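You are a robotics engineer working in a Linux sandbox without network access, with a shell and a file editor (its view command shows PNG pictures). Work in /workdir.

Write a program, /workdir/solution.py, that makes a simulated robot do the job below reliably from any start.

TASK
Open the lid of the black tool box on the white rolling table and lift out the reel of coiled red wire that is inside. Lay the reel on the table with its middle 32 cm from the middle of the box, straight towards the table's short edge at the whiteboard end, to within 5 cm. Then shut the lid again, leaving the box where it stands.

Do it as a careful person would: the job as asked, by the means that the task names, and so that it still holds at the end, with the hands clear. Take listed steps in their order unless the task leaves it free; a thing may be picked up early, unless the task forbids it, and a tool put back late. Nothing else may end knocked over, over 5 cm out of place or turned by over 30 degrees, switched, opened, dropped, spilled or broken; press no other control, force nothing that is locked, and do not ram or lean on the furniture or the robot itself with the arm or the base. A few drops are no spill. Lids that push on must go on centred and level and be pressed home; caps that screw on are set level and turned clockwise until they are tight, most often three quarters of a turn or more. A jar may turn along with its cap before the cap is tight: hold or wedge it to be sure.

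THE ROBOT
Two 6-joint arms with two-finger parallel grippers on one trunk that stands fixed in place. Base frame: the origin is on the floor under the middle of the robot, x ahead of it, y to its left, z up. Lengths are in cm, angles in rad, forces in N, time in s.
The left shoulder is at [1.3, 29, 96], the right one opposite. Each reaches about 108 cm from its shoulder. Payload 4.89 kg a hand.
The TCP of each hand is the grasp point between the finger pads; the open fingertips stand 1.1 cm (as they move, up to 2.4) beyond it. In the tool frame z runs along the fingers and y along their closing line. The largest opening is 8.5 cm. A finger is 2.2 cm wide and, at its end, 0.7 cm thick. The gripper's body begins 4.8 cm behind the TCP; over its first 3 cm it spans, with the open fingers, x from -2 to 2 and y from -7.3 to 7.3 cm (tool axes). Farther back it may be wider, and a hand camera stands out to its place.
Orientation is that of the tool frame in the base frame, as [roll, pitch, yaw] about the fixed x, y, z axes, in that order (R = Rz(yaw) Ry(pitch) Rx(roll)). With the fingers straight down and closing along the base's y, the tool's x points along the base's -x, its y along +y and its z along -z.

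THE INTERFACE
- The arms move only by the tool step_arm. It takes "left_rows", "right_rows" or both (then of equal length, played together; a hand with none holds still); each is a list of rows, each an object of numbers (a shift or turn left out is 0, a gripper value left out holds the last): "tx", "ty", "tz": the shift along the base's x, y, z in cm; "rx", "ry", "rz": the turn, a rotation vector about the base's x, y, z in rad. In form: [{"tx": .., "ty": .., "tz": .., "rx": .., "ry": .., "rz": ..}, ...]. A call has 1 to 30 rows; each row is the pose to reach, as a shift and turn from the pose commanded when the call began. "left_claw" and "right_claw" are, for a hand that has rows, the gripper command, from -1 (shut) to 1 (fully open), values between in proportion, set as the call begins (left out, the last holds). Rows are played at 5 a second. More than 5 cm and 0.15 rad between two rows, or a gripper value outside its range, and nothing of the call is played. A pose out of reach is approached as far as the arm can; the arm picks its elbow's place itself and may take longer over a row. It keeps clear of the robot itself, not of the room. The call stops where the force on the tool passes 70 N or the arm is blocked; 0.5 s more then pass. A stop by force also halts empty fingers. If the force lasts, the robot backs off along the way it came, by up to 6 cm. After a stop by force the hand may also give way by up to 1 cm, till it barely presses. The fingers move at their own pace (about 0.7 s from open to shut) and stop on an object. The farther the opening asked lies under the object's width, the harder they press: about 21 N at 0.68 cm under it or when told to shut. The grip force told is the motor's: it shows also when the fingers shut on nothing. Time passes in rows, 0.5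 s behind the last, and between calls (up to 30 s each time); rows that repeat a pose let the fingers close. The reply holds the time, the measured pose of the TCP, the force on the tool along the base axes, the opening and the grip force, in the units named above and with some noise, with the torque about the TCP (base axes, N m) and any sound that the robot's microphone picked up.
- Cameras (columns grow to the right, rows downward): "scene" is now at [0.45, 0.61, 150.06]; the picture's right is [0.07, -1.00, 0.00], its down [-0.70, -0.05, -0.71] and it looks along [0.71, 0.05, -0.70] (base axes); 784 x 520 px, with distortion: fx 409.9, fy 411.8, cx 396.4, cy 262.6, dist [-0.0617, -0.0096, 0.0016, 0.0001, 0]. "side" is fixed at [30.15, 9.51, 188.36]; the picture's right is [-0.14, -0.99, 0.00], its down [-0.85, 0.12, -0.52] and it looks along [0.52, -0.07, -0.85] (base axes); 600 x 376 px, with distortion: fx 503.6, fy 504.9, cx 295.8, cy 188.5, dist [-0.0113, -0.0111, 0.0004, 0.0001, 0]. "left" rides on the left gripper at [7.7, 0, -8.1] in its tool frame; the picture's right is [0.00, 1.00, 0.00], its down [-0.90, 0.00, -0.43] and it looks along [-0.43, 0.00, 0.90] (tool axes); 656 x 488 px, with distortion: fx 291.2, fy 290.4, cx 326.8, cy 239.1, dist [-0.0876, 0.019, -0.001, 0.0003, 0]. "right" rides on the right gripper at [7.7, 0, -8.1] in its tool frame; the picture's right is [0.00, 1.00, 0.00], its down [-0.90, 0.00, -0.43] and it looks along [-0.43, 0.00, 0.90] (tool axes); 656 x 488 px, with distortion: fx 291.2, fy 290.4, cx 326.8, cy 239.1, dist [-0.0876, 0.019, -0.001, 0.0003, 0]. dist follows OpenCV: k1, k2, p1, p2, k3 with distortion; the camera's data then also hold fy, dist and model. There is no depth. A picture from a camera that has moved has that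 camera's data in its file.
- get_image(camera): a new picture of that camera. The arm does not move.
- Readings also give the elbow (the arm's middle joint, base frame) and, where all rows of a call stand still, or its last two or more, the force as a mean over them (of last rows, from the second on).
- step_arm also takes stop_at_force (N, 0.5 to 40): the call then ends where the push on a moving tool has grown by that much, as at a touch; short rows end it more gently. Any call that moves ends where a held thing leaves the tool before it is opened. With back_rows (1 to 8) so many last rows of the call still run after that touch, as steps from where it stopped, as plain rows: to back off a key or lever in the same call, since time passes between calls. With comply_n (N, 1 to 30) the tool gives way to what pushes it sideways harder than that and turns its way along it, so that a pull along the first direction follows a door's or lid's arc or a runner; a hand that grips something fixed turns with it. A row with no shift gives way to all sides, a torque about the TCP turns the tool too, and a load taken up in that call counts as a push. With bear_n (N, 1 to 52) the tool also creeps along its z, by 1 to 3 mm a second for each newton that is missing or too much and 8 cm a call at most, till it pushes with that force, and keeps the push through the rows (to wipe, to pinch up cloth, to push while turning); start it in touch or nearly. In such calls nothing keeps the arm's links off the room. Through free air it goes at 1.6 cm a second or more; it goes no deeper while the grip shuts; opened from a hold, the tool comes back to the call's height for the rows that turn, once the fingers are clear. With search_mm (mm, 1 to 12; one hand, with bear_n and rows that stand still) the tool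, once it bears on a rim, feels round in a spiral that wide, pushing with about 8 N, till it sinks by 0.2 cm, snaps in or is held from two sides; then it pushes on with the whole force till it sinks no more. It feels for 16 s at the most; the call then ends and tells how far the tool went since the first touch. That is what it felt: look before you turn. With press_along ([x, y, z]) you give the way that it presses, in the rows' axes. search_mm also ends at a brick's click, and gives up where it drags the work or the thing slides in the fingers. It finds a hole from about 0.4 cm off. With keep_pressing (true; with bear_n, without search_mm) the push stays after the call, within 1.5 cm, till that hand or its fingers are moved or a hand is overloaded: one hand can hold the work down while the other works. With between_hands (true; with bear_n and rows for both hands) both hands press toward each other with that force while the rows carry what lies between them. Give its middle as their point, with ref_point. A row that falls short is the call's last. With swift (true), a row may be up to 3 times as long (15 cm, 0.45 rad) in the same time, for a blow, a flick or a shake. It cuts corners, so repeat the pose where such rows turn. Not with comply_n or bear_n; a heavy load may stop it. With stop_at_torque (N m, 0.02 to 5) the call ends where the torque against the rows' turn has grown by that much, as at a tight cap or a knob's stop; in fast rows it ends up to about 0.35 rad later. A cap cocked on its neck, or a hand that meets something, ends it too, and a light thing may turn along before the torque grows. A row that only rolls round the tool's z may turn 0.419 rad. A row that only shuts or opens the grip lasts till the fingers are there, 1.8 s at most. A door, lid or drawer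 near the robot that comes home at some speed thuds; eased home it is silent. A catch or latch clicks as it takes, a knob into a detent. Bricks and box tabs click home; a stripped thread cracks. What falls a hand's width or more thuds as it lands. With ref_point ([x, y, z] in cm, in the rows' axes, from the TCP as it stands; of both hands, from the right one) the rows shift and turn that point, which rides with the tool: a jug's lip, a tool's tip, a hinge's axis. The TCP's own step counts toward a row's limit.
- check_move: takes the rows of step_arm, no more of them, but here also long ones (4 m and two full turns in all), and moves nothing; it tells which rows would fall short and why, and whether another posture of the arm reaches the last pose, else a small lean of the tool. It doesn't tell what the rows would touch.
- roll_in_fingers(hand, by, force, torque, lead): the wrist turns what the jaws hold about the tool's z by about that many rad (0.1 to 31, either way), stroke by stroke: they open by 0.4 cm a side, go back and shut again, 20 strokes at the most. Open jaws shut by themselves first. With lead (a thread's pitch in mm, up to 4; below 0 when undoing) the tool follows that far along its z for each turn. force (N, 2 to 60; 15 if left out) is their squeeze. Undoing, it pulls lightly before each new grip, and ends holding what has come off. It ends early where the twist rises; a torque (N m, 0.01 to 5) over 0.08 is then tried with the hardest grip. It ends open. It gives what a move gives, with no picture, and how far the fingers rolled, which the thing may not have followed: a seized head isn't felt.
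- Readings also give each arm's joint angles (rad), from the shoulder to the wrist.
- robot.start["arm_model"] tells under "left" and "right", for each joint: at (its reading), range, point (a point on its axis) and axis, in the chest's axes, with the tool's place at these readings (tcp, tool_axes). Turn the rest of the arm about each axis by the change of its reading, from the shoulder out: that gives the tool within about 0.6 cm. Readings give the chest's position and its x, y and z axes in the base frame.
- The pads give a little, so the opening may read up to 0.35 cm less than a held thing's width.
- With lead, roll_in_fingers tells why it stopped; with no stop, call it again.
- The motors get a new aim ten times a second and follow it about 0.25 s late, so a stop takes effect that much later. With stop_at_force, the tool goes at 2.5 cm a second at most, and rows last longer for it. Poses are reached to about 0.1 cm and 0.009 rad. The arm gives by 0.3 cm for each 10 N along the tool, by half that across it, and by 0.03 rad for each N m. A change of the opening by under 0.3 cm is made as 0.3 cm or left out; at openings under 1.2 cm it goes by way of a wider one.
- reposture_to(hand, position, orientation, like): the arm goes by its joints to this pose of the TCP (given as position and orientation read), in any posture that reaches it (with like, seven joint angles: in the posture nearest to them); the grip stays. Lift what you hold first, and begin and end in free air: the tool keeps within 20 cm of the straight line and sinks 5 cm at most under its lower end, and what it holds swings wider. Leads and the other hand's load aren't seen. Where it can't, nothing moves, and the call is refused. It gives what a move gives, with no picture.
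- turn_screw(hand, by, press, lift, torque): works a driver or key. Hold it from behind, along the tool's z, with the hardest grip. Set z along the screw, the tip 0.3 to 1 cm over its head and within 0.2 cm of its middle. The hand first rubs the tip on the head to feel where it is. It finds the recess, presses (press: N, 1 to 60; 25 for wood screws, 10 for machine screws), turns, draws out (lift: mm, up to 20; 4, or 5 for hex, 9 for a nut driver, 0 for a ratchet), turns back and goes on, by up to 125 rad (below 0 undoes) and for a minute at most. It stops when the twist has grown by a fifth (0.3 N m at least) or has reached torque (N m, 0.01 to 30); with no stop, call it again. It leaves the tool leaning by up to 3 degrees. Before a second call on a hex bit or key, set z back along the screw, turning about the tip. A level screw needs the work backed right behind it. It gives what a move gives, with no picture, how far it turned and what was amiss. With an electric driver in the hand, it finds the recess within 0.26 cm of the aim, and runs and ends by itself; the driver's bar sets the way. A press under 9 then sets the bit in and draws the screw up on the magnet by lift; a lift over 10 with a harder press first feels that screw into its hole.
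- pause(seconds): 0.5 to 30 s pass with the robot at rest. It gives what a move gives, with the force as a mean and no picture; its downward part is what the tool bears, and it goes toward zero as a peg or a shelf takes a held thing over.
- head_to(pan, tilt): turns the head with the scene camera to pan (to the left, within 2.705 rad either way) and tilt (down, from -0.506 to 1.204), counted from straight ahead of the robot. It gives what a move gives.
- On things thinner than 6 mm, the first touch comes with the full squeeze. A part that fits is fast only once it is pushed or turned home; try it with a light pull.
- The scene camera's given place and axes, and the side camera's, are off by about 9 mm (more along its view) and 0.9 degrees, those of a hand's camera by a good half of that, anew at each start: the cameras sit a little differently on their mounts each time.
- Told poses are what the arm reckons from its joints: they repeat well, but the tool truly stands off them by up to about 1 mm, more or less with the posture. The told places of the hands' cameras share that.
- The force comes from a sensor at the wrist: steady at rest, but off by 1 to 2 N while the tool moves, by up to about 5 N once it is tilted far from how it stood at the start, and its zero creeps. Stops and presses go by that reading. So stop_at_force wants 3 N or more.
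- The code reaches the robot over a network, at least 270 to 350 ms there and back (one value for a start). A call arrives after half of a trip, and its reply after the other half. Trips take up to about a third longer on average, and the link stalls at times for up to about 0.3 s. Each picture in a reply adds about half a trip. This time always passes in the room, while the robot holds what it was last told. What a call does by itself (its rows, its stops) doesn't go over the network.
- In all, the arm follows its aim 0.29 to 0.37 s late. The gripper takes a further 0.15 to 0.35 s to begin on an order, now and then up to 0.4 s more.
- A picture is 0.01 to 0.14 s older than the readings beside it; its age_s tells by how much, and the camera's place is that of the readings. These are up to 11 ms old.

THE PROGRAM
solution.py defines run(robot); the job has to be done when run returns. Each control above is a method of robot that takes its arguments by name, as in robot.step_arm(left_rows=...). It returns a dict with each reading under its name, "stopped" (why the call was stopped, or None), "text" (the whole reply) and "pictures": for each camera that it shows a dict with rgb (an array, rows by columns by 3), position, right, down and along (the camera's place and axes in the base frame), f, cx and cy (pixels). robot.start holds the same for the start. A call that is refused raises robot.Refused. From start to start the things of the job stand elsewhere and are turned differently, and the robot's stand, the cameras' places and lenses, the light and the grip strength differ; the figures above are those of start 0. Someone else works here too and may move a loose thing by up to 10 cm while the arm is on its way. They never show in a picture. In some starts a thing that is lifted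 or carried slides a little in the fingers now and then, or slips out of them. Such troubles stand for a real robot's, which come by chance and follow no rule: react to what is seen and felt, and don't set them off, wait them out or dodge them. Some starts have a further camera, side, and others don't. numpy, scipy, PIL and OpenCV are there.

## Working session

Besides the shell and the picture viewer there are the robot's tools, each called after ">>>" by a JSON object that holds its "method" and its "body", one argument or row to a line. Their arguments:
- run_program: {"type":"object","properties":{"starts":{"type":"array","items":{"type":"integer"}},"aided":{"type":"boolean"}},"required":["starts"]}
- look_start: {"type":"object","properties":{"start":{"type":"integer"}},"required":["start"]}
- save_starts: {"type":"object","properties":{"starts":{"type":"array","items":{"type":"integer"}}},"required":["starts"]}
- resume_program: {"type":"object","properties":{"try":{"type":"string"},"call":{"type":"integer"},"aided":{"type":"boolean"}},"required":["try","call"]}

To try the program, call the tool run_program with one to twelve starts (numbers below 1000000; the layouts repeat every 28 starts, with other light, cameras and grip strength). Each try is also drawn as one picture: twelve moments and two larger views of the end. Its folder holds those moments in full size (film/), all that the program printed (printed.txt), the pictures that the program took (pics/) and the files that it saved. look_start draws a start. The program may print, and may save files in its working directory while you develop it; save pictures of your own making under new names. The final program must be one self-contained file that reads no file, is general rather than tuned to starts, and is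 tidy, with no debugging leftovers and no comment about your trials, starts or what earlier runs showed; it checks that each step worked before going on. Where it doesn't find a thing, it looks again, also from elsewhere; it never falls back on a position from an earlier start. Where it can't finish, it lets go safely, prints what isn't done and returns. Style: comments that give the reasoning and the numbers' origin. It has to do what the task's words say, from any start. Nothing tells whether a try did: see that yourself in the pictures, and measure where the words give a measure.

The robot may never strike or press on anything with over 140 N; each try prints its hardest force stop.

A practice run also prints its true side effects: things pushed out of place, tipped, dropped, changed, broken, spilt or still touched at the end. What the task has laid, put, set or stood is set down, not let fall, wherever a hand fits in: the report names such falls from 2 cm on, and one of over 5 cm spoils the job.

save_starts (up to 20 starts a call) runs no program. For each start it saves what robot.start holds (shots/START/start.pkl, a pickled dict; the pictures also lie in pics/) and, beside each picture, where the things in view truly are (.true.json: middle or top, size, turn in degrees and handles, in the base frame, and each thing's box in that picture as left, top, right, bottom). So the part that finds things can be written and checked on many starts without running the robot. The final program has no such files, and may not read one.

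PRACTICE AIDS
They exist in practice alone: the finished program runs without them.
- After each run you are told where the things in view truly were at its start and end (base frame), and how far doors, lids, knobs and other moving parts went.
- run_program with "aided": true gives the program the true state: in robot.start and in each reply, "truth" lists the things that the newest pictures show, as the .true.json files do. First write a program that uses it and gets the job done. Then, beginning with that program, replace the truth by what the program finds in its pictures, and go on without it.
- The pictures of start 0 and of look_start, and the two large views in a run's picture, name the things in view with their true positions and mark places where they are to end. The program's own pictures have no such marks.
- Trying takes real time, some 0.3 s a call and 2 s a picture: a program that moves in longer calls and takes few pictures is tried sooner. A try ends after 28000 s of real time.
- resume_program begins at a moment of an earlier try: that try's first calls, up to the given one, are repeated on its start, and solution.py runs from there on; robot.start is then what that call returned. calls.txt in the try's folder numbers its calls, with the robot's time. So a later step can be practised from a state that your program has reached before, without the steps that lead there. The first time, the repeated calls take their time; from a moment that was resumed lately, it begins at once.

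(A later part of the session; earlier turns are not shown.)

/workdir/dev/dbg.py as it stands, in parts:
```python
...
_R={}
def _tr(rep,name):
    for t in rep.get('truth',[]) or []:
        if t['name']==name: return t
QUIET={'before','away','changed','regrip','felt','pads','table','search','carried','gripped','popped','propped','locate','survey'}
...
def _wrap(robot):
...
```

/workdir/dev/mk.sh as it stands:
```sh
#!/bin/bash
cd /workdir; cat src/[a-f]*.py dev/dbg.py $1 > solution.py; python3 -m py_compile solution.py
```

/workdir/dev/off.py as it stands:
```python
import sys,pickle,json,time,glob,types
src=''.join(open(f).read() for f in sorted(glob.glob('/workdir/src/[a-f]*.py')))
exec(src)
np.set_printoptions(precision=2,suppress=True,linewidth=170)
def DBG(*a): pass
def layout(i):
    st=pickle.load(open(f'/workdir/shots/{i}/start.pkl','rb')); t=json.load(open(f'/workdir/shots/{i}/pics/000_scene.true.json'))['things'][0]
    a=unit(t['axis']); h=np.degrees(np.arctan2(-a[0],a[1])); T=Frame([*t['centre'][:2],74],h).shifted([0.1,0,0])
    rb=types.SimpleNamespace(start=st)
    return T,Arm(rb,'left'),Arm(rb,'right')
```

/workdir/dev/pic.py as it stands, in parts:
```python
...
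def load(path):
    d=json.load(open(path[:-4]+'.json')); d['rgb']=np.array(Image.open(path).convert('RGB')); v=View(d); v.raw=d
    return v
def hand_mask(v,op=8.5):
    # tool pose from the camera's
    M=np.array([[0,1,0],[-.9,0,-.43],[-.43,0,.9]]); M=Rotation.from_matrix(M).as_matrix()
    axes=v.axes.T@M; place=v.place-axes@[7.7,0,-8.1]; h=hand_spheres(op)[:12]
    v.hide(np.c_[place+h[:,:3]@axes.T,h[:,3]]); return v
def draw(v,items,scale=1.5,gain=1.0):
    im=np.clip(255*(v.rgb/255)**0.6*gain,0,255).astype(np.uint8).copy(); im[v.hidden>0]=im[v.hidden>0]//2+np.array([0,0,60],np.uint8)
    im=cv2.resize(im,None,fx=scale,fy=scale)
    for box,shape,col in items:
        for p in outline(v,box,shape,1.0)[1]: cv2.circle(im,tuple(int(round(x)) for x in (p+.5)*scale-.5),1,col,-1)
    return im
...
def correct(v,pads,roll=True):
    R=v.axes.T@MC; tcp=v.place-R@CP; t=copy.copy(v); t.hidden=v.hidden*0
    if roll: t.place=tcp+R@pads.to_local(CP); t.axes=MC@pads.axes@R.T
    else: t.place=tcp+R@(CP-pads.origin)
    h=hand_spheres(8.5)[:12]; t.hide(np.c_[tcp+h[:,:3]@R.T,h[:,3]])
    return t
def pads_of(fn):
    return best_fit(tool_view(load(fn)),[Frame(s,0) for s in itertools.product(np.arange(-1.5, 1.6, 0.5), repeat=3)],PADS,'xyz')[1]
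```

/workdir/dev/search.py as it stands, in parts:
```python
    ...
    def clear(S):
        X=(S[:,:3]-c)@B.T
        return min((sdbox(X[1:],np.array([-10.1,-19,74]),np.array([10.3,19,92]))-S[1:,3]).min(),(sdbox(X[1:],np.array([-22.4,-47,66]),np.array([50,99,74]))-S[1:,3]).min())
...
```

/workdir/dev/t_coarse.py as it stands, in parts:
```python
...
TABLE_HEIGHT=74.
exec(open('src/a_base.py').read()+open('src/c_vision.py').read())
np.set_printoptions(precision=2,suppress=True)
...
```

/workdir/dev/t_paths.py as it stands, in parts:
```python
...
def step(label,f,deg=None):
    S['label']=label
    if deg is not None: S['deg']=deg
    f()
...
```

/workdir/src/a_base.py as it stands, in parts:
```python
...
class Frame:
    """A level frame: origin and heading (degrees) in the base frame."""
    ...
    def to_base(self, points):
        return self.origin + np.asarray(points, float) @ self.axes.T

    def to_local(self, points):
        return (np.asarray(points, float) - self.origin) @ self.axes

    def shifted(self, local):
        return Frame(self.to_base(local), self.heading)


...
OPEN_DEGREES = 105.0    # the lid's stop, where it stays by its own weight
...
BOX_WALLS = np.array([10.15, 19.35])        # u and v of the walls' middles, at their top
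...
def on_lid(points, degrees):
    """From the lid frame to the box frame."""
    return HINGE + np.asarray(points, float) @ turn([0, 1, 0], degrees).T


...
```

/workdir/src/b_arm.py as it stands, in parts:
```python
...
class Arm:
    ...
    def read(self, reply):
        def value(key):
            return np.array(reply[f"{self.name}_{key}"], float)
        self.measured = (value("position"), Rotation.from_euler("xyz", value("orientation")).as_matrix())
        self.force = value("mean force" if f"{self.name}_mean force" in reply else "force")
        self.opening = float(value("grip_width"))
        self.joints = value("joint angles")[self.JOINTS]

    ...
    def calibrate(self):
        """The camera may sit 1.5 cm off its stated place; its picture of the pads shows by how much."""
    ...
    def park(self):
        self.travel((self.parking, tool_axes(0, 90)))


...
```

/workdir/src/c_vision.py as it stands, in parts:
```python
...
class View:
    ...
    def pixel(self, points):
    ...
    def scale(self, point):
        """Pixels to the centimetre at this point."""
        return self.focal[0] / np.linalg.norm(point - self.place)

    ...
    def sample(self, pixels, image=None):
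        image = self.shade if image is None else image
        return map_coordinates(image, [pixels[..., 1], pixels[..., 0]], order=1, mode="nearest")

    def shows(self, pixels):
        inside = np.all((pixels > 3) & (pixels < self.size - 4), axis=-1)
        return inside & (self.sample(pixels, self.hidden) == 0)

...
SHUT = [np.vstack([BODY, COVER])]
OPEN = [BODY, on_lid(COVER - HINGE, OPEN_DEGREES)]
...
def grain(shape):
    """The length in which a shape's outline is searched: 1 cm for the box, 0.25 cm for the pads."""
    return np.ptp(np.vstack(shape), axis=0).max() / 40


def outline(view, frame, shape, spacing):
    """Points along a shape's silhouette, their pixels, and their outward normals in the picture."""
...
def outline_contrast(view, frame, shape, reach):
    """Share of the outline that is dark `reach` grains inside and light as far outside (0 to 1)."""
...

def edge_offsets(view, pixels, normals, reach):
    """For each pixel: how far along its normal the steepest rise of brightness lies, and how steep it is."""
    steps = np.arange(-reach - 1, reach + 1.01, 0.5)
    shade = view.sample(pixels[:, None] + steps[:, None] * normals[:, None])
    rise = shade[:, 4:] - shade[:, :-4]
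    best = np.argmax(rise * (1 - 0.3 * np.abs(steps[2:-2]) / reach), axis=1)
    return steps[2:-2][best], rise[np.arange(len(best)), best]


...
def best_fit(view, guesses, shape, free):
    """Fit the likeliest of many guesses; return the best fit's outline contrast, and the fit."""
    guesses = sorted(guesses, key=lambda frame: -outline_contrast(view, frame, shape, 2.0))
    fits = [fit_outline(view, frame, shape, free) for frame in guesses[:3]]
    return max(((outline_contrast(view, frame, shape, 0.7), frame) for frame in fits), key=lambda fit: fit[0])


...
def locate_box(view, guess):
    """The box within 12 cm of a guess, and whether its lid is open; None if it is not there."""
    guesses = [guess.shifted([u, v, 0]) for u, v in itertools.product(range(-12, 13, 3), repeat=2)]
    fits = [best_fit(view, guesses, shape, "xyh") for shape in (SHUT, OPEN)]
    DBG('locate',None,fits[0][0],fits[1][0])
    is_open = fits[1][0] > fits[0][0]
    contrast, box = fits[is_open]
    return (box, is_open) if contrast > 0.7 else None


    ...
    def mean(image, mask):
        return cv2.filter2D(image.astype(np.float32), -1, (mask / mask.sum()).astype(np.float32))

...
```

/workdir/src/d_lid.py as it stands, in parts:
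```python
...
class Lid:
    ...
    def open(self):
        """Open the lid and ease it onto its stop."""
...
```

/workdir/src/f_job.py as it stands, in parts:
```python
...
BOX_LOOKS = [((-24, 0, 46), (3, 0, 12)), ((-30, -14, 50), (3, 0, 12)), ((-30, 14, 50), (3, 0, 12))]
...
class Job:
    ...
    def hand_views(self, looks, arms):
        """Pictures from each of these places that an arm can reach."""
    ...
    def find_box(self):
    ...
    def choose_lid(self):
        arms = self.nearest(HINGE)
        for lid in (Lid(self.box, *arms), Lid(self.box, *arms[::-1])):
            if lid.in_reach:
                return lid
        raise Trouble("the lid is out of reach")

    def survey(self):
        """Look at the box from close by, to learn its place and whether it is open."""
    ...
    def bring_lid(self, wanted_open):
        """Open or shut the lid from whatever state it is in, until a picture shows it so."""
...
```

```bash
cd /workdir && cat > dev/t_149.py <<'EOF'
exec(open('/workdir/dev/pic.py').read())
LOG=[]
def DBG(label,lid=None,*m): LOG.append((label,m))
run='runs/047_start149'; T=layout(149%28)[0]
pads=pads_of(glob.glob(f'{run}/pics/00[1-9]_left.png')[0]); print(pads.origin)
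v=correct(load(run+'/pics/083_left.png'),pads,roll=False)
b,o=locate_box(v,T); print(LOG[-1],T.to_local(b.origin),b.heading-T.heading,o, outline_contrast(v,T,OPEN,0.7),outline_contrast(v,T,OPEN,1.2))
points,pixels,normals=outline(v,b,OPEN,2*grain(OPEN)); normals=normals*max(3.0,0.7*grain(OPEN)*v.scale(points.mean(axis=0)))
seen=v.shows(pixels+normals)&v.shows(pixels-normals); step=v.sample(pixels+normals)-v.sample(pixels-normals)
print(seen.mean(),np.clip(step[seen]/.4,-1,1).mean())
im=draw(v,[],scale=2)
for p,s,k in zip(pixels,step,seen): cv2.circle(im,tuple(int(x) for x in p*2),3,(90,90,255) if not k else (0,255,0) if s>.35 else (255,0,0),-1)
Image.fromarray(im).save('dev/v.png')
# places without a box
vals=[]
for r in sorted(glob.glob('runs/047_start*'))[:6]:
    T=layout(int(r.split('start')[1])%28)[0]
    ps=[p for p in sorted(glob.glob(r+'/pics/*.png')) if not p.split('/')[-1].startswith('000') and 'scene' not in p][2:4]
    for p in ps:
        v=hand_mask(load(p))
        for s in ([0,45,0],[0,-45,0],[-30,0,0],[0,25,0],[0,-25,0],[22,0,0]):
            LOG.clear(); locate_box(v,T.shifted(s)); vals.append((round(max(LOG[-1][1]),2),s))
print(sorted(vals,reverse=True)[:12])
EOF
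python3 dev/t_149.py
```

```text
[-0.44 -0.07  0.99]
('locate', (0.5805005754743303, 0.7380133492606027)) [-0.38 -0.4   0.  ] -0.27383087087284913 True 0.6759087468536806 0.79121458871024
0.7368421052631579 0.7380133
[(0.45, [-30, 0, 0]), (0.39, [22, 0, 0]), (0.39, [-30, 0, 0]), (0.39, [-30, 0, 0]), (0.38, [0, -25, 0]), (0.37, [22, 0, 0]), (0.37, [22, 0, 0]), (0.37, [0, -25, 0]), (0.36, [-30, 0, 0]), (0.35, [22, 0, 0]), (0.35, [0, 25, 0]), (0.34, [22, 0, 0])]
```

View /workdir/dev/v.png

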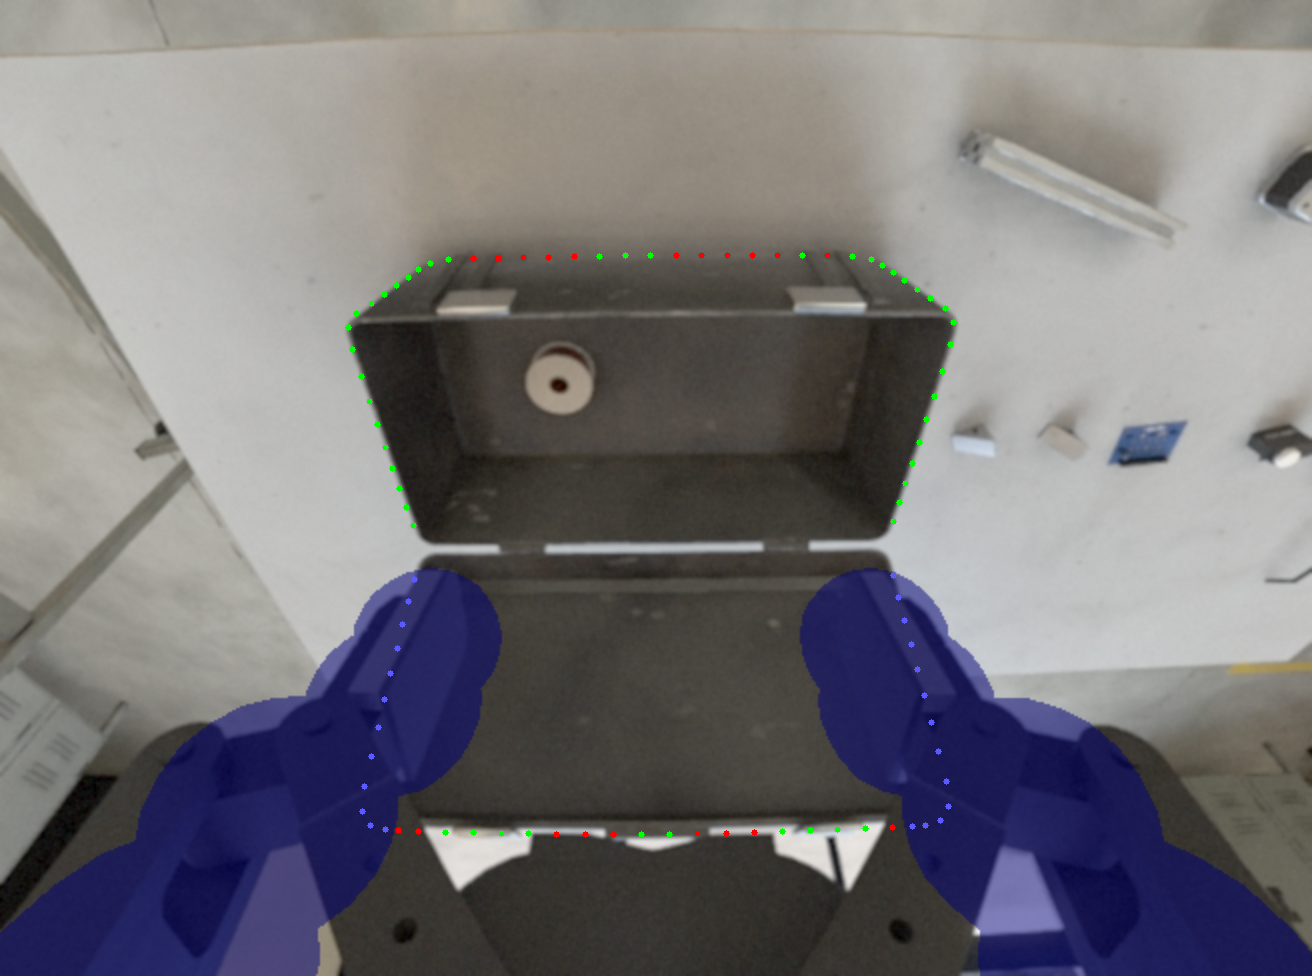

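```bash
cd /workdir && cat > dev/r13.py <<'EOF'

QUIET-={'locate'}
def run(robot):
    _wrap(robot); _R['pics']=False
    job=Job(robot)
    for cam in ('scene','left','right'):
        t=_tr(robot.get_image(camera=cam),'tool box lid')
        if t: break
    a=t['axis']; h=np.degrees(np.arctan2(-a[0],a[1]))
    job.box=Frame([*t['pivot'][:2],74],h).shifted([-10.6,0,0]); job.is_open=True; job.latched=False; job.table_heading=h
    for arm in job.arms: arm.calibrate(); arm.park()
    lid=job.choose_lid()
    for view in job.hand_views(BOX_LOOKS,[lid.hand,lid.helper]):
        f=locate_box(view,job.box); print('   ',f and (job.box.to_local(f[0].origin),f[1]))
    for arm in job.arms: arm.park()
EOF
dev/mk.sh dev/r13.py; grep -n get_image runs/047_start149/calls.txt | head -6
```

```text
3:3 3.7 s get_image
7:7 10.8 s get_image
10:10 14.9 s get_image
14:14 22.4 s get_image
62:62 142.4 s get_image
66:66 154.8 s get_image
```

>>> {"method": "resume_program", "body": {
  "try": "047_start149",
  "call": 61,
  "aided": true
}}

```text
start 149: the program ran to its end; ended at 182 s after 23 calls; force stops 0; side effects: none; picture: runs/054_start149/film.png
truly, at the start (base frame, cm): tool box lid middle [86.1, 13.0, 90.7], turned to -0.0 degrees (shut 0.0, open 105.0); rolling table top top [99.7, 39.0, 74.0], turned -90.0 degrees
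truly, at the end (base frame, cm): tool box lid middle [103.8, 12.9, 95.7], turned to 105.0 degrees (shut 0.0, open 105.0); wire reel middle [86.4, 4.9, 75.8], turned -90.0 degrees; rolling table top top [99.7, 39.0, 74.0], turned -90.0 degrees
truly, parts that move: tool box lid turns from 0 (shut) to 105 (open) degrees: -0 at the start, -0 to 105 on the way, 105 at the end
locate 0.59 0.77
    (array([-0.82, -0.23,  0.  ]), True)
locate 0.67 0.68
    None
locate 0.64 0.7
    (array([-0.78, -0.13,  0.  ]), True)
```

```bash
cd /workdir && ls runs/054_start149/pics | grep png | tr '\n' ' '; cat > dev/t_149b.py <<'EOF'
exec(open('/workdir/dev/pic.py').read())
T=layout(149%28)[0]
pads=pads_of(glob.glob('runs/047_start149/pics/00[1-9]_left.png')[0])
ims=[]
for p in sorted(glob.glob('runs/054_start149/pics/*_left.png'))[-2:]:
    v=correct(load(p),pads,roll=False)
    guesses=[T.shifted([u,w,0]) for u,w in itertools.product(range(-12,13,3),repeat=2)]
    for shape in (OPEN,SHUT):
        c,b=best_fit(v,guesses,shape,'xyh'); c2,b2=best_fit(v,guesses,shape,'xyzh'); print(p,c,T.to_local(b.origin),c2,T.to_local(b2.origin))
        points,pixels,normals=outline(v,b,shape,2*grain(shape)); normals=normals*max(3.0,0.7*grain(shape)*v.scale(points.mean(axis=0)))
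        seen=v.shows(pixels+normals)&v.shows(pixels-normals); step=v.sample(pixels+normals)-v.sample(pixels-normals)
        im=draw(v,[],scale=1)
        for q,s,k in zip(pixels,step,seen): cv2.circle(im,tuple(int(x) for x in q),2,(90,90,255) if not k else (0,255,0) if s>.35 else (255,0,0),-1)
        ims.append(im)
Image.fromarray(np.vstack([np.hstack(ims[:2]),np.hstack(ims[2:])])).save('dev/v.png')
EOF
python3 dev/t_149b.py
```

```text
084_scene.png 087_left.png 092_right.png 098_left.png 103_left.png 107_left.png runs/054_start149/pics/103_left.png 0.7292163990162037 [-0.2  -0.68  0.  ] 0.9234451482325424 [-0.38 -0.62  0.61]
runs/054_start149/pics/103_left.png 0.6234655882182875 [-0.75 -0.31  0.  ] 0.7735606809205646 [ 0.29 -0.29 -1.84]
runs/054_start149/pics/107_left.png 0.7242554664611817 [-0.41 -0.25  0.  ] 0.9050319341965664 [-0.56 -0.3   0.58]
runs/054_start149/pics/107_left.png 0.5860784456327364 [-0.69 -0.72  0.  ] 0.8728745460510254 [ 0.09 -0.4  -5.45]
```

View /workdir/dev/v.png

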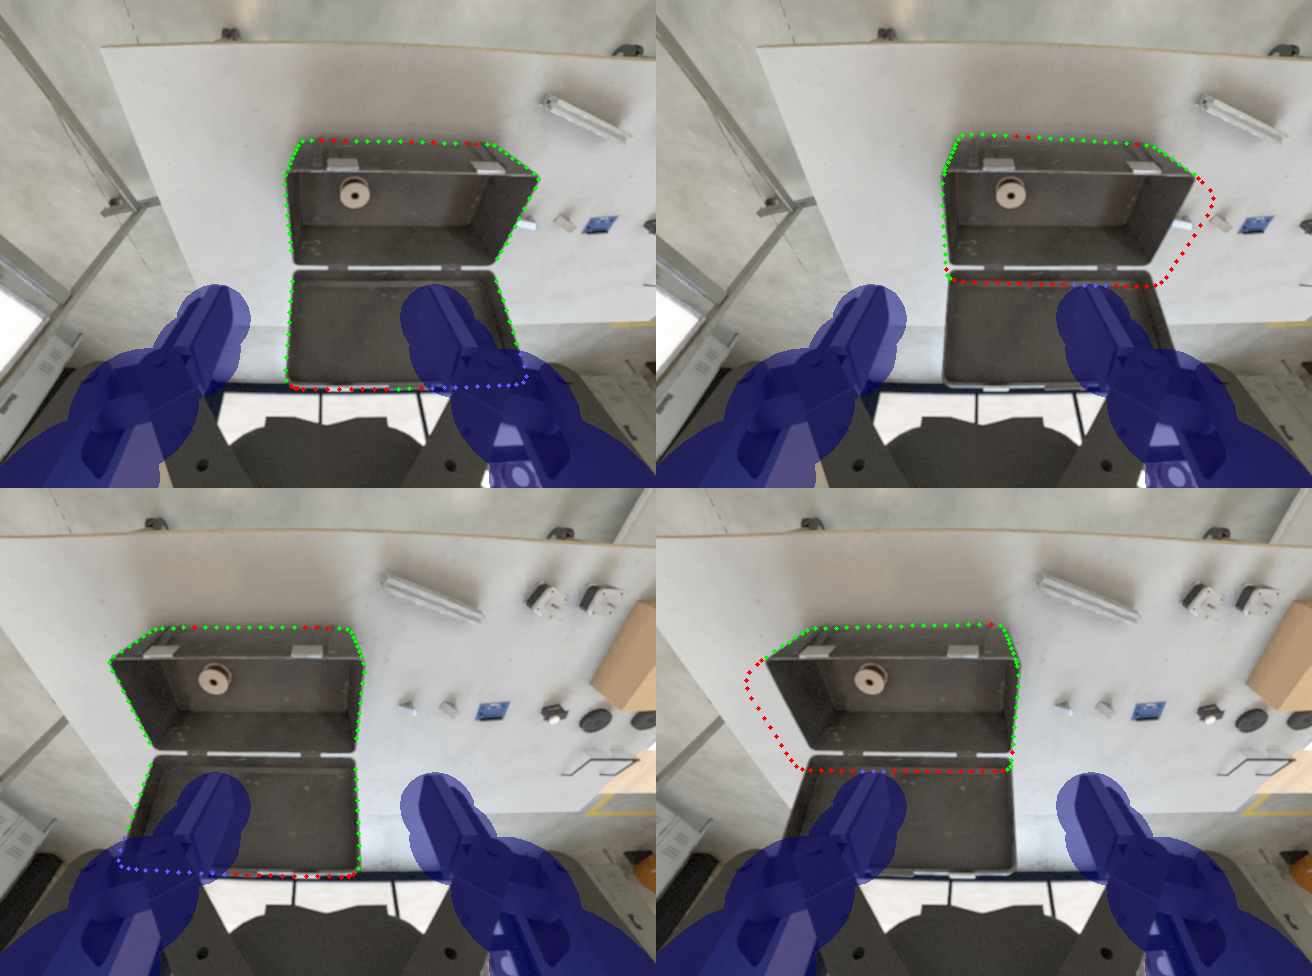

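```bash
cd /workdir && python3 - <<'EOF'
def sub(path, old, new):
    s = open(path).read()
    assert s.count(old) == 1, (path, old, s.count(old))
    open(path, 'w').write(s.replace(old, new))
sub('src/c_vision.py', '''def edge_offsets(view''', '''def lid_contrast(view, box):
    """How much lighter than the box's front wall the picture is where the open lid would stand."""
    across = np.arange(-12, 13, 3)
    lid = view.pixel(box.to_base(on_lid([(u, v, 0) for u in (-7, -9, -11) for v in across], OPEN_DEGREES)))
    wall = view.pixel(box.to_base([(-BOX_WALLS[0], v, 6) for v in across]))
    return np.median(view.sample(lid)) - np.median(view.sample(wall))


def edge_offsets(view''')
sub('src/c_vision.py', '''    DBG('locate',None,fits[0][0],fits[1][0])
    is_open = fits[1][0] > fits[0][0]
    contrast, box = fits[is_open]
    return (box, is_open) if contrast > 0.7 else None
''', '''    # Both outlines have the same front half, so either finds the box; only a shut one has light table behind it.
    behind = lid_contrast(view, max(fits, key=lambda fit: fit[0])[1])
    DBG('locate',None,fits[0][0],fits[1][0],behind)
    is_open = bool(behind < 0.4)
    contrast, box = fits[is_open]
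    # Shadows and the hand take up to a third of the outline; clutter with no box in it gives under a half.
    return (box, is_open) if contrast > 0.58 else None
''')
EOF
cat > dev/t_lidshade.py <<'EOF'
exec(open('/workdir/dev/pic.py').read())
import multiprocessing as mp
cv2.setNumThreads(1)
def one(run):
    start=int(run.split('start')[1]); T=layout(start%28)[0]; out=[]
    ps=[p for p in sorted(glob.glob(run+'/pics/*.png')) if not p.split('/')[-1].startswith('000') and 'scene' not in p]
    for p in ps:
        v=hand_mask(load(p)); loc=T.to_local(v.place)
        k=[i for i,l in enumerate(BOX_LOOKS) if np.linalg.norm(loc-l[0])<3]
        if k: out.append((float(lid_contrast(v,T.shifted([-.4,0,0]))),k[0],p[5:]))
    return out
runs=sorted(sum((glob.glob(g) for g in sys.argv[1:]),[]))
with mp.Pool(2) as P: res=sorted(sum(P.map(one,runs),[]))
x=np.array([r[0] for r in res]); print(len(x),np.histogram(x,np.arange(-.8,2.01,.1))[0])
g=np.argmax(np.diff(x)); print(res[g-2:g+4]); print([(round(r[0],2),r[1]) for r in res if r[1]])
EOF
time python3 dev/t_lidshade.py 'runs/04[123678]_start*' 'runs/05[34]_start*'
```

```text
325 [ 0  0  1  6 18 69 67 16  0  0  0  0  0  0  0  0  0  0  0  2  8 10 35 31 39 18  2  1]
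[(-0.04794740676879883, 0, '046_start141/pics/105_left.png'), (-0.0455777645111084, 0, '048_start160/pics/106_left.png'), (-0.04510903358459473, 0, '042_start129/pics/104_left.png'), (1.168107032775879, 0, '042_start128/pics/017_left.png'), (1.1975231170654297, 0, '042_start128/pics/150_left.png'), (1.2183351516723633, 0, '048_start163/pics/155_left.png')]
[(-0.06, 1), (-0.06, 2)]
real	0m13.677s
user	0m23.631s
sys	0m0.742s
```

```bash
cd /workdir && python3 - <<'EOF'
def sub(path, old, new):
    s = open(path).read()
    assert s.count(old) == 1, (path, old, s.count(old))
    open(path, 'w').write(s.replace(old, new))
sub('src/c_vision.py', "    return np.median(view.sample(lid)) - np.median(view.sample(wall))\n",
 "    # The lighter quarter counts, as dark fingers may cover much of that place.\n"
 "    return np.percentile(view.sample(lid), 75) - np.median(view.sample(wall))\n")
sub('src/c_vision.py', '''    # Both outlines have the same front half, so either finds the box; only a shut one has light table behind it.
''', '''    # The outlines share their front half, so either finds the box. Behind a shut one
    # the table shows, over 1.1 (in log) lighter than the box; an open lid is as dark as the box.
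''')
sub('src/c_vision.py', "behind < 0.4", "behind < 0.55")
EOF
cat > dev/r14.py <<'EOF'

QUIET|={'reel','coil','plan','landed','lip','open','top','dragged'}
def run(robot):
    _wrap(robot); _R['pics']=False
    job=Job(robot)
    job.find_box()
    def looks():
        QUIET.discard('locate')
        lid=job.choose_lid()
        for view in job.hand_views(BOX_LOOKS[1:],[lid.hand,lid.helper]):
            f=locate_box(view,job.box); print('      ',f and (job.box.to_local(f[0].origin),round(f[0].heading-job.box.heading,1),f[1]))
        QUIET.add('locate')
    job.survey(); looks()
    job.bring_lid(True); looks()
    for arm in job.arms: arm.park()
EOF
dev/mk.sh dev/r14.py; python3 dev/t_lidshade.py 'runs/04[123678]_start*' 'runs/05[34]_start*'
```

```text
325 [ 0  0  0  4 12 43 84 31  3  0  0  0  0  0  0  0  0  0  0  1  5 12 26 36 39 23  3  1]
[(0.0004792213439941406, 0, '042_start129/pics/104_left.png'), (0.00555109977722168, 2, '054_start149/pics/107_left.png'), (0.03414130210876465, 1, '054_start149/pics/103_left.png'), (1.1908884048461914, 0, '042_start128/pics/017_left.png'), (1.2084784507751465, 0, '042_start128/pics/150_left.png'), (1.23016357421875, 0, '048_start163/pics/155_left.png')]
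[(0.01, 2), (0.03, 1)]
```

>>> {"method": "run_program", "body": {
  "starts": [149,160,157,146,144,140,139,142,155,150,145,158],
  "aided": true
}}

```text
start 149: the program ran to its end; ended at 176 s after 85 calls; force stops 0; side effects: none; picture: runs/055_start149/film.png
truly, at the start (base frame, cm): tool box lid middle [86.1, 13.0, 90.7], turned to -0.0 degrees (shut 0.0, open 105.0); rolling table top top [99.7, 39.0, 74.0], turned -90.0 degrees
truly, at the end (base frame, cm): tool box lid middle [103.8, 12.9, 95.7], turned to 105.0 degrees (shut 0.0, open 105.0); wire reel middle [86.3, 4.9, 75.8], turned -90.0 degrees; rolling table top top [99.7, 39.0, 74.0], turned -90.0 degrees
truly, parts that move: tool box lid turns from 0 (shut) to 105 (open) degrees: -0 at the start, -0 to 105 on the way, 105 at the end
locate 1.0 0.64 1.72
       (array([ 0.05, -0.24,  0.  ]), -0.2, False)
locate 1.0 0.62 1.6
       (array([-0.12,  0.17,  0.  ]), -0.4, False)
catch 10.88
locate 0.57 0.7 0.17
       (array([-0.42, -0.34,  0.  ]), 0.1, True)
locate 0.57 0.65 0.06
       (array([-0.67,  0.09,  0.  ]), -0.2, True)

start 160: the program ran to its end; ended at 181 s after 85 calls; force stops 0; side effects: none; picture: runs/055_start160/film.png
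truly, at the start (base frame, cm): tool box lid middle [82.2, 18.0, 90.7], turned to -0.0 degrees (shut 0.0, open 105.0); rolling table top top [95.8, 44.0, 74.0], turned -90.0 degrees
truly, at the end (base frame, cm): tool box lid middle [100.0, 17.9, 95.7], turned to 105.0 degrees (shut 0.0, open 105.0); wire reel middle [82.5, 9.9, 75.8], turned -90.0 degrees; rolling table top top [95.8, 44.0, 74.0], turned -90.0 degrees
truly, parts that move: tool box lid turns from 0 (shut) to 105 (open) degrees: -0 at the start, -0 to 105 on the way, 105 at the end
locate 1.0 0.63 1.72
       (array([ 0.01, -0.15,  0.  ]), 0.3, False)
locate 1.0 0.66 1.6
       (array([-0.13,  0.29,  0.  ]), 0.5, False)
catch 5.79
locate 0.52 0.75 0.1
       (array([-0.74, -0.27,  0.  ]), 0.1, True)
locate 0.53 0.76 0.22
       (array([-0.87,  0.11,  0.  ]), 0.0, True)

start 157: the program ran to its end; ended at 181 s after 86 calls; force stops 0; side effects: none; picture: runs/055_start157/film.png
truly, at the start (base frame, cm): tool box lid middle [84.9, 25.4, 90.7], turned to -0.0 degrees (shut 0.0, open 105.0); rolling table top top [98.5, 51.4, 74.0], turned -90.0 degrees
truly, at the end (base frame, cm): tool box lid middle [102.5, 25.4, 95.7], turned to 105.0 degrees (shut 0.0, open 105.0); wire reel middle [85.0, 17.4, 75.8], turned -90.0 degrees; rolling table top top [98.5, 51.4, 74.0], turned -90.0 degrees
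truly, parts that move: tool box lid turns from 0 (shut) to 105 (open) degrees: -0 at the start, -0 to 105 on the way, 105 at the end
locate 0.97 0.6 1.98
       (array([ 0.29, -0.16,  0.  ]), 0.7, False)
locate 0.97 0.58 1.88
       (array([0.25, 0.15, 0.  ]), -0.6, False)
catch 13.31
locate 0.67 0.84 0.19
       (array([-0.23, -0.17,  0.  ]), 0.3, True)
locate 0.62 0.85 0.06
       (array([-0.47,  0.12,  0.  ]), 0.4, True)

start 146: the program ran to its end; ended at 186 s after 86 calls; force stops 0; side effects: none; picture: runs/055_start146/film.png
truly, at the start (base frame, cm): tool box lid middle [84.9, 23.4, 90.7], turned to -0.0 degrees (shut 0.0, open 105.0); rolling table top top [98.5, 49.4, 74.0], turned -90.0 degrees
truly, at the end (base frame, cm): tool box lid middle [102.5, 23.4, 95.7], turned to 105.0 degrees (shut 0.0, open 105.0); wire reel middle [85.1, 15.4, 75.8], turned -90.0 degrees; rolling table top top [98.5, 49.4, 74.0], turned -90.0 degrees
truly, parts that move: tool box lid turns from 0 (shut) to 105 (open) degrees: -0 at the start, -0 to 105 on the way, 105 at the end
locate 0.99 0.62 1.9
       (array([-0.01, -0.16,  0.  ]), 0.3, False)
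locate 0.97 0.62 1.77
       (array([0.16, 0.25, 0.  ]), -0.2, False)
catch 10.05
locate 0.7 0.98 0.12
       (array([-0.5 , -0.14,  0.  ]), 0.3, True)
locate 0.6 0.96 0.05
       (array([-0.19,  0.28,  0.  ]), -0.1, True)

start 144: the program ran to its end; ended at 177 s after 87 calls; force stops 0; side effects: none; picture: runs/055_start144/film.png
truly, at the start (base frame, cm): tool box lid middle [81.2, 7.9, 90.7], turned to -0.0 degrees (shut 0.0, open 105.0)
truly, at the end (base frame, cm): tool box lid middle [93.8, -4.6, 95.7], turned to 105.0 degrees (shut 0.0, open 105.0); wire reel middle [75.8, 2.0, 75.8], turned -135.0 degrees; rolling table top top [109.2, 16.6, 74.0], turned -135.0 degrees
truly, parts that move: tool box lid turns from 0 (shut) to 105 (open) degrees: -0 at the start, -0 to 105 on the way, 105 at the end
locate 1.0 0.31 1.77
       (array([ 0.04, -0.25,  0.  ]), 0.3, False)
locate 0.99 0.32 1.66
       (array([-0.02,  0.14,  0.  ]), -0.3, False)
catch 15.02
locate 0.52 0.66 0.26
       (array([-0.37, -0.25,  0.  ]), -0.1, True)
locate 0.56 0.71 0.01
       (array([-0.56,  0.14,  0.  ]), 0.0, True)

start 140: the program ran to its end; ended at 181 s after 84 calls; force stops 0; side effects: none; picture: runs/055_start140/film.png
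truly, at the start (base frame, cm): tool box lid middle [86.5, 9.6, 90.7], turned to -0.0 degrees (shut 0.0, open 105.0); rolling table top top [114.5, 18.4, 74.0], turned -135.0 degrees
truly, at the end (base frame, cm): tool box lid middle [99.0, -2.9, 95.7], turned to 105.0 degrees (shut 0.0, open 105.0); wire reel middle [81.0, 3.8, 75.8], turned -135.0 degrees; rolling table top top [114.5, 18.4, 74.0], turned -135.0 degrees
truly, parts that move: tool box lid turns from 0 (shut) to 105 (open) degrees: -0 at the start, -0 to 105 on the way, 105 at the end
locate 1.0 0.37 1.77
       (array([-0.01, -0.16,  0.  ]), 0.5, False)
locate 1.0 0.37 1.62
       (array([0.22, 0.11, 0.  ]), -0.5, False)
catch 6.71
locate 0.52 0.79 0.1
       (array([-0.26, -0.15,  0.  ]), -0.0, True)
locate 0.57 0.85 0.01
       (array([-0.13,  0.08,  0.  ]), 0.1, True)

start 139: the program ran to its end; ended at 188 s after 87 calls; force stops 0; side effects: none; picture: runs/055_start139/film.png
truly, at the start (base frame, cm): tool box lid middle [84.9, -0.7, 90.7], turned to -0.0 degrees (shut 0.0, open 105.0); rolling table top top [98.5, 25.3, 74.0], turned -90.0 degrees
truly, at the end (base frame, cm): tool box lid middle [102.5, -0.8, 95.7], turned to 105.0 degrees (shut 0.0, open 105.0); wire reel middle [85.1, -8.8, 75.8], turned -90.0 degrees; rolling table top top [98.5, 25.3, 74.0], turned -90.0 degrees
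truly, parts that move: tool box lid turns from 0 (shut) to 105 (open) degrees: -0 at the start, -0 to 105 on the way, 105 at the end
locate 1.0 0.61 1.63
       (array([ 0.1 , -0.17,  0.  ]), 0.9, False)
locate 1.0 0.6 1.52
       (array([-0.13,  0.1 ,  0.  ]), -0.2, False)
catch 14.54
locate 0.48 0.81 0.04
       (array([-0.14, -0.17,  0.  ]), 0.1, True)
locate 0.49 0.78 0.01
       (array([-0.22,  0.13,  0.  ]), -0.2, True)

start 142: the program ran to its end; ended at 182 s after 87 calls; force stops 0; side effects: none; picture: runs/055_start142/film.png
truly, at the start (base frame, cm): tool box lid middle [88.5, 13.0, 90.7], turned to -0.0 degrees (shut 0.0, open 105.0); rolling table top top [102.1, 39.0, 74.0], turned -90.0 degrees
truly, at the end (base frame, cm): tool box lid middle [106.3, 12.8, 95.7], turned to 105.0 degrees (shut 0.0, open 105.0); wire reel middle [88.8, 4.8, 75.8], turned -90.0 degrees; rolling table top top [102.1, 39.0, 74.0], turned -90.0 degrees
truly, parts that move: tool box lid turns from 0 (shut) to 105 (open) degrees: -0 at the start, -0 to 105 on the way, 105 at the end
locate 0.95 0.62 1.69
       (array([ 0.17, -0.13,  0.  ]), 0.6, False)
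locate 1.0 0.63 1.58
       (array([-0.03,  0.17,  0.  ]), -0.3, False)
catch 13.24
locate 0.6 0.97 0.17
       (array([-0.09, -0.39,  0.  ]), 0.2, True)
locate 0.58 0.97 0.03
       (array([-0.27, -0.02,  0.  ]), -0.2, True)

start 155: the program ran to its end; ended at 180 s after 83 calls; force stops 0; side effects: none; picture: runs/055_start155/film.png
truly, at the start (base frame, cm): tool box lid middle [89.9, 33.6, 90.7], turned to -0.0 degrees (shut 0.0, open 105.0)
truly, at the end (base frame, cm): tool box lid middle [107.5, 33.6, 95.7], turned to 105.0 degrees (shut 0.0, open 105.0); wire reel middle [90.1, 25.6, 75.8], turned -90.0 degrees; rolling table top top [103.5, 59.4, 74.0], turned -90.0 degrees
truly, parts that move: tool box lid turns from 0 (shut) to 105 (open) degrees: -0 at the start, -0 to 105 on the way, 105 at the end
locate 0.99 0.6 1.81
       (array([ 0.1 , -0.14,  0.  ]), 0.1, False)
locate 0.97 0.59 1.66
       (array([0.06, 0.17, 0.  ]), -0.5, False)
catch 6.17
locate 0.66 0.96 0.12
       (array([-0.12, -0.22,  0.  ]), 0.1, True)
locate 0.7 0.96 0.03
       (array([-0.26,  0.11,  0.  ]), 0.2, True)

start 150: the program ran to its end; ended at 183 s after 85 calls; force stops 0; side effects: none; picture: runs/055_start150/film.png
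truly, at the start (base frame, cm): tool box lid middle [84.9, -10.4, 90.7], turned to -0.0 degrees (shut 0.0, open 105.0); rolling table top top [98.5, 15.6, 74.0], turned -90.0 degrees
truly, at the end (base frame, cm): tool box lid middle [102.5, -10.4, 95.7], turned to 105.0 degrees (shut 0.0, open 105.0); wire reel middle [85.0, -18.4, 75.8], turned -90.0 degrees; rolling table top top [98.5, 15.6, 74.0], turned -90.0 degrees
truly, parts that move: tool box lid turns from 0 (shut) to 105 (open) degrees: -0 at the start, -0 to 105 on the way, 105 at the end
locate 0.96 0.59 1.96
       (array([ 0.22, -0.18,  0.  ]), 0.5, False)
locate 0.99 0.57 1.89
       (array([-0.09,  0.19,  0.  ]), -0.2, False)
catch 6.57
locate 0.67 0.96 0.1
       (array([-0.25, -0.15,  0.  ]), -0.2, True)
locate 0.65 0.95 0.04
       (array([-0.5 ,  0.17,  0.  ]), 0.1, True)

start 145: the program ran to its end; ended at 182 s after 85 calls; force stops 0; side effects: none; picture: runs/055_start145/film.png
truly, at the start (base frame, cm): tool box lid middle [86.6, 9.6, 90.7], turned to -0.0 degrees (shut 0.0, open 105.0); rolling table top top [114.6, 18.3, 74.0], turned -135.0 degrees
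truly, at the end (base frame, cm): tool box lid middle [99.1, -2.9, 95.7], turned to 105.0 degrees (shut 0.0, open 105.0); wire reel middle [81.1, 3.8, 75.8], turned -135.0 degrees; rolling table top top [114.6, 18.3, 74.0], turned -135.0 degrees
truly, parts that move: tool box lid turns from 0 (shut) to 105 (open) degrees: -0 at the start, -0 to 105 on the way, 105 at the end
locate 1.0 0.61 1.92
       (array([-0.1 , -0.18,  0.  ]), -0.0, False)
locate 0.99 0.59 1.78
       (array([0.16, 0.24, 0.  ]), 0.3, False)
catch 4.77
locate 0.49 0.67 0.08
       (array([-0.75, -0.09,  0.  ]), -0.0, True)
locate 0.55 0.66 0.03
       (array([-0.49,  0.23,  0.  ]), 0.2, True)

start 158: the program ran to its end; ended at 180 s after 85 calls; force stops 0; side effects: none; picture: runs/055_start158/film.png
truly, at the start (base frame, cm): tool box lid middle [81.6, 18.0, 90.7], turned to -0.0 degrees (shut 0.0, open 105.0)
truly, at the end (base frame, cm): tool box lid middle [99.3, 17.9, 95.7], turned to 105.0 degrees (shut 0.0, open 105.0); wire reel middle [81.8, 9.9, 75.8], turned -90.0 degrees; rolling table top top [95.2, 44.0, 74.0], turned -90.0 degrees
truly, parts that move: tool box lid turns from 0 (shut) to 105 (open) degrees: -0 at the start, -0 to 105 on the way, 105 at the end
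locate 0.98 0.37 1.88
       (array([ 0.27, -0.15,  0.  ]), 0.5, False)
locate 0.97 0.41 1.77
       (array([0.15, 0.17, 0.  ]), -0.7, False)
catch 6.74
locate 0.66 0.81 0.14
       (array([-0.34, -0.21,  0.  ]), -0.2, True)
locate 0.64 0.82 -0.06
       (array([-0.65, -0.01,  0.  ]), 0.5, True)
```

```bash
cd /workdir && cat > dev/r15.py <<'EOF'

import os,random
QUIET|={'reel','coil','plan','landed','lip','open','top','dragged','ajar','home','then'}
_run=run
def run(robot):
    _R['pics']=False
    random.seed(os.urandom(4))
    survey=Job.survey; done=set()
    def wrong(job):
        survey(job)
        key=(job.is_open,job.reel_set_down)
        if key in ((False,False),(True,True)) and key not in done:
            done.add(key); a=random.uniform(0,2*np.pi); d=random.uniform(3,10)
            s=np.array([d*np.cos(a),d*np.sin(a),0]); print('BELIEF OFF',key,s)
            job.box=job.box.shifted(s)
    Job.survey=wrong
    _run(robot)
EOF
dev/mk.sh dev/r15.py
```

```text
(no output)
```

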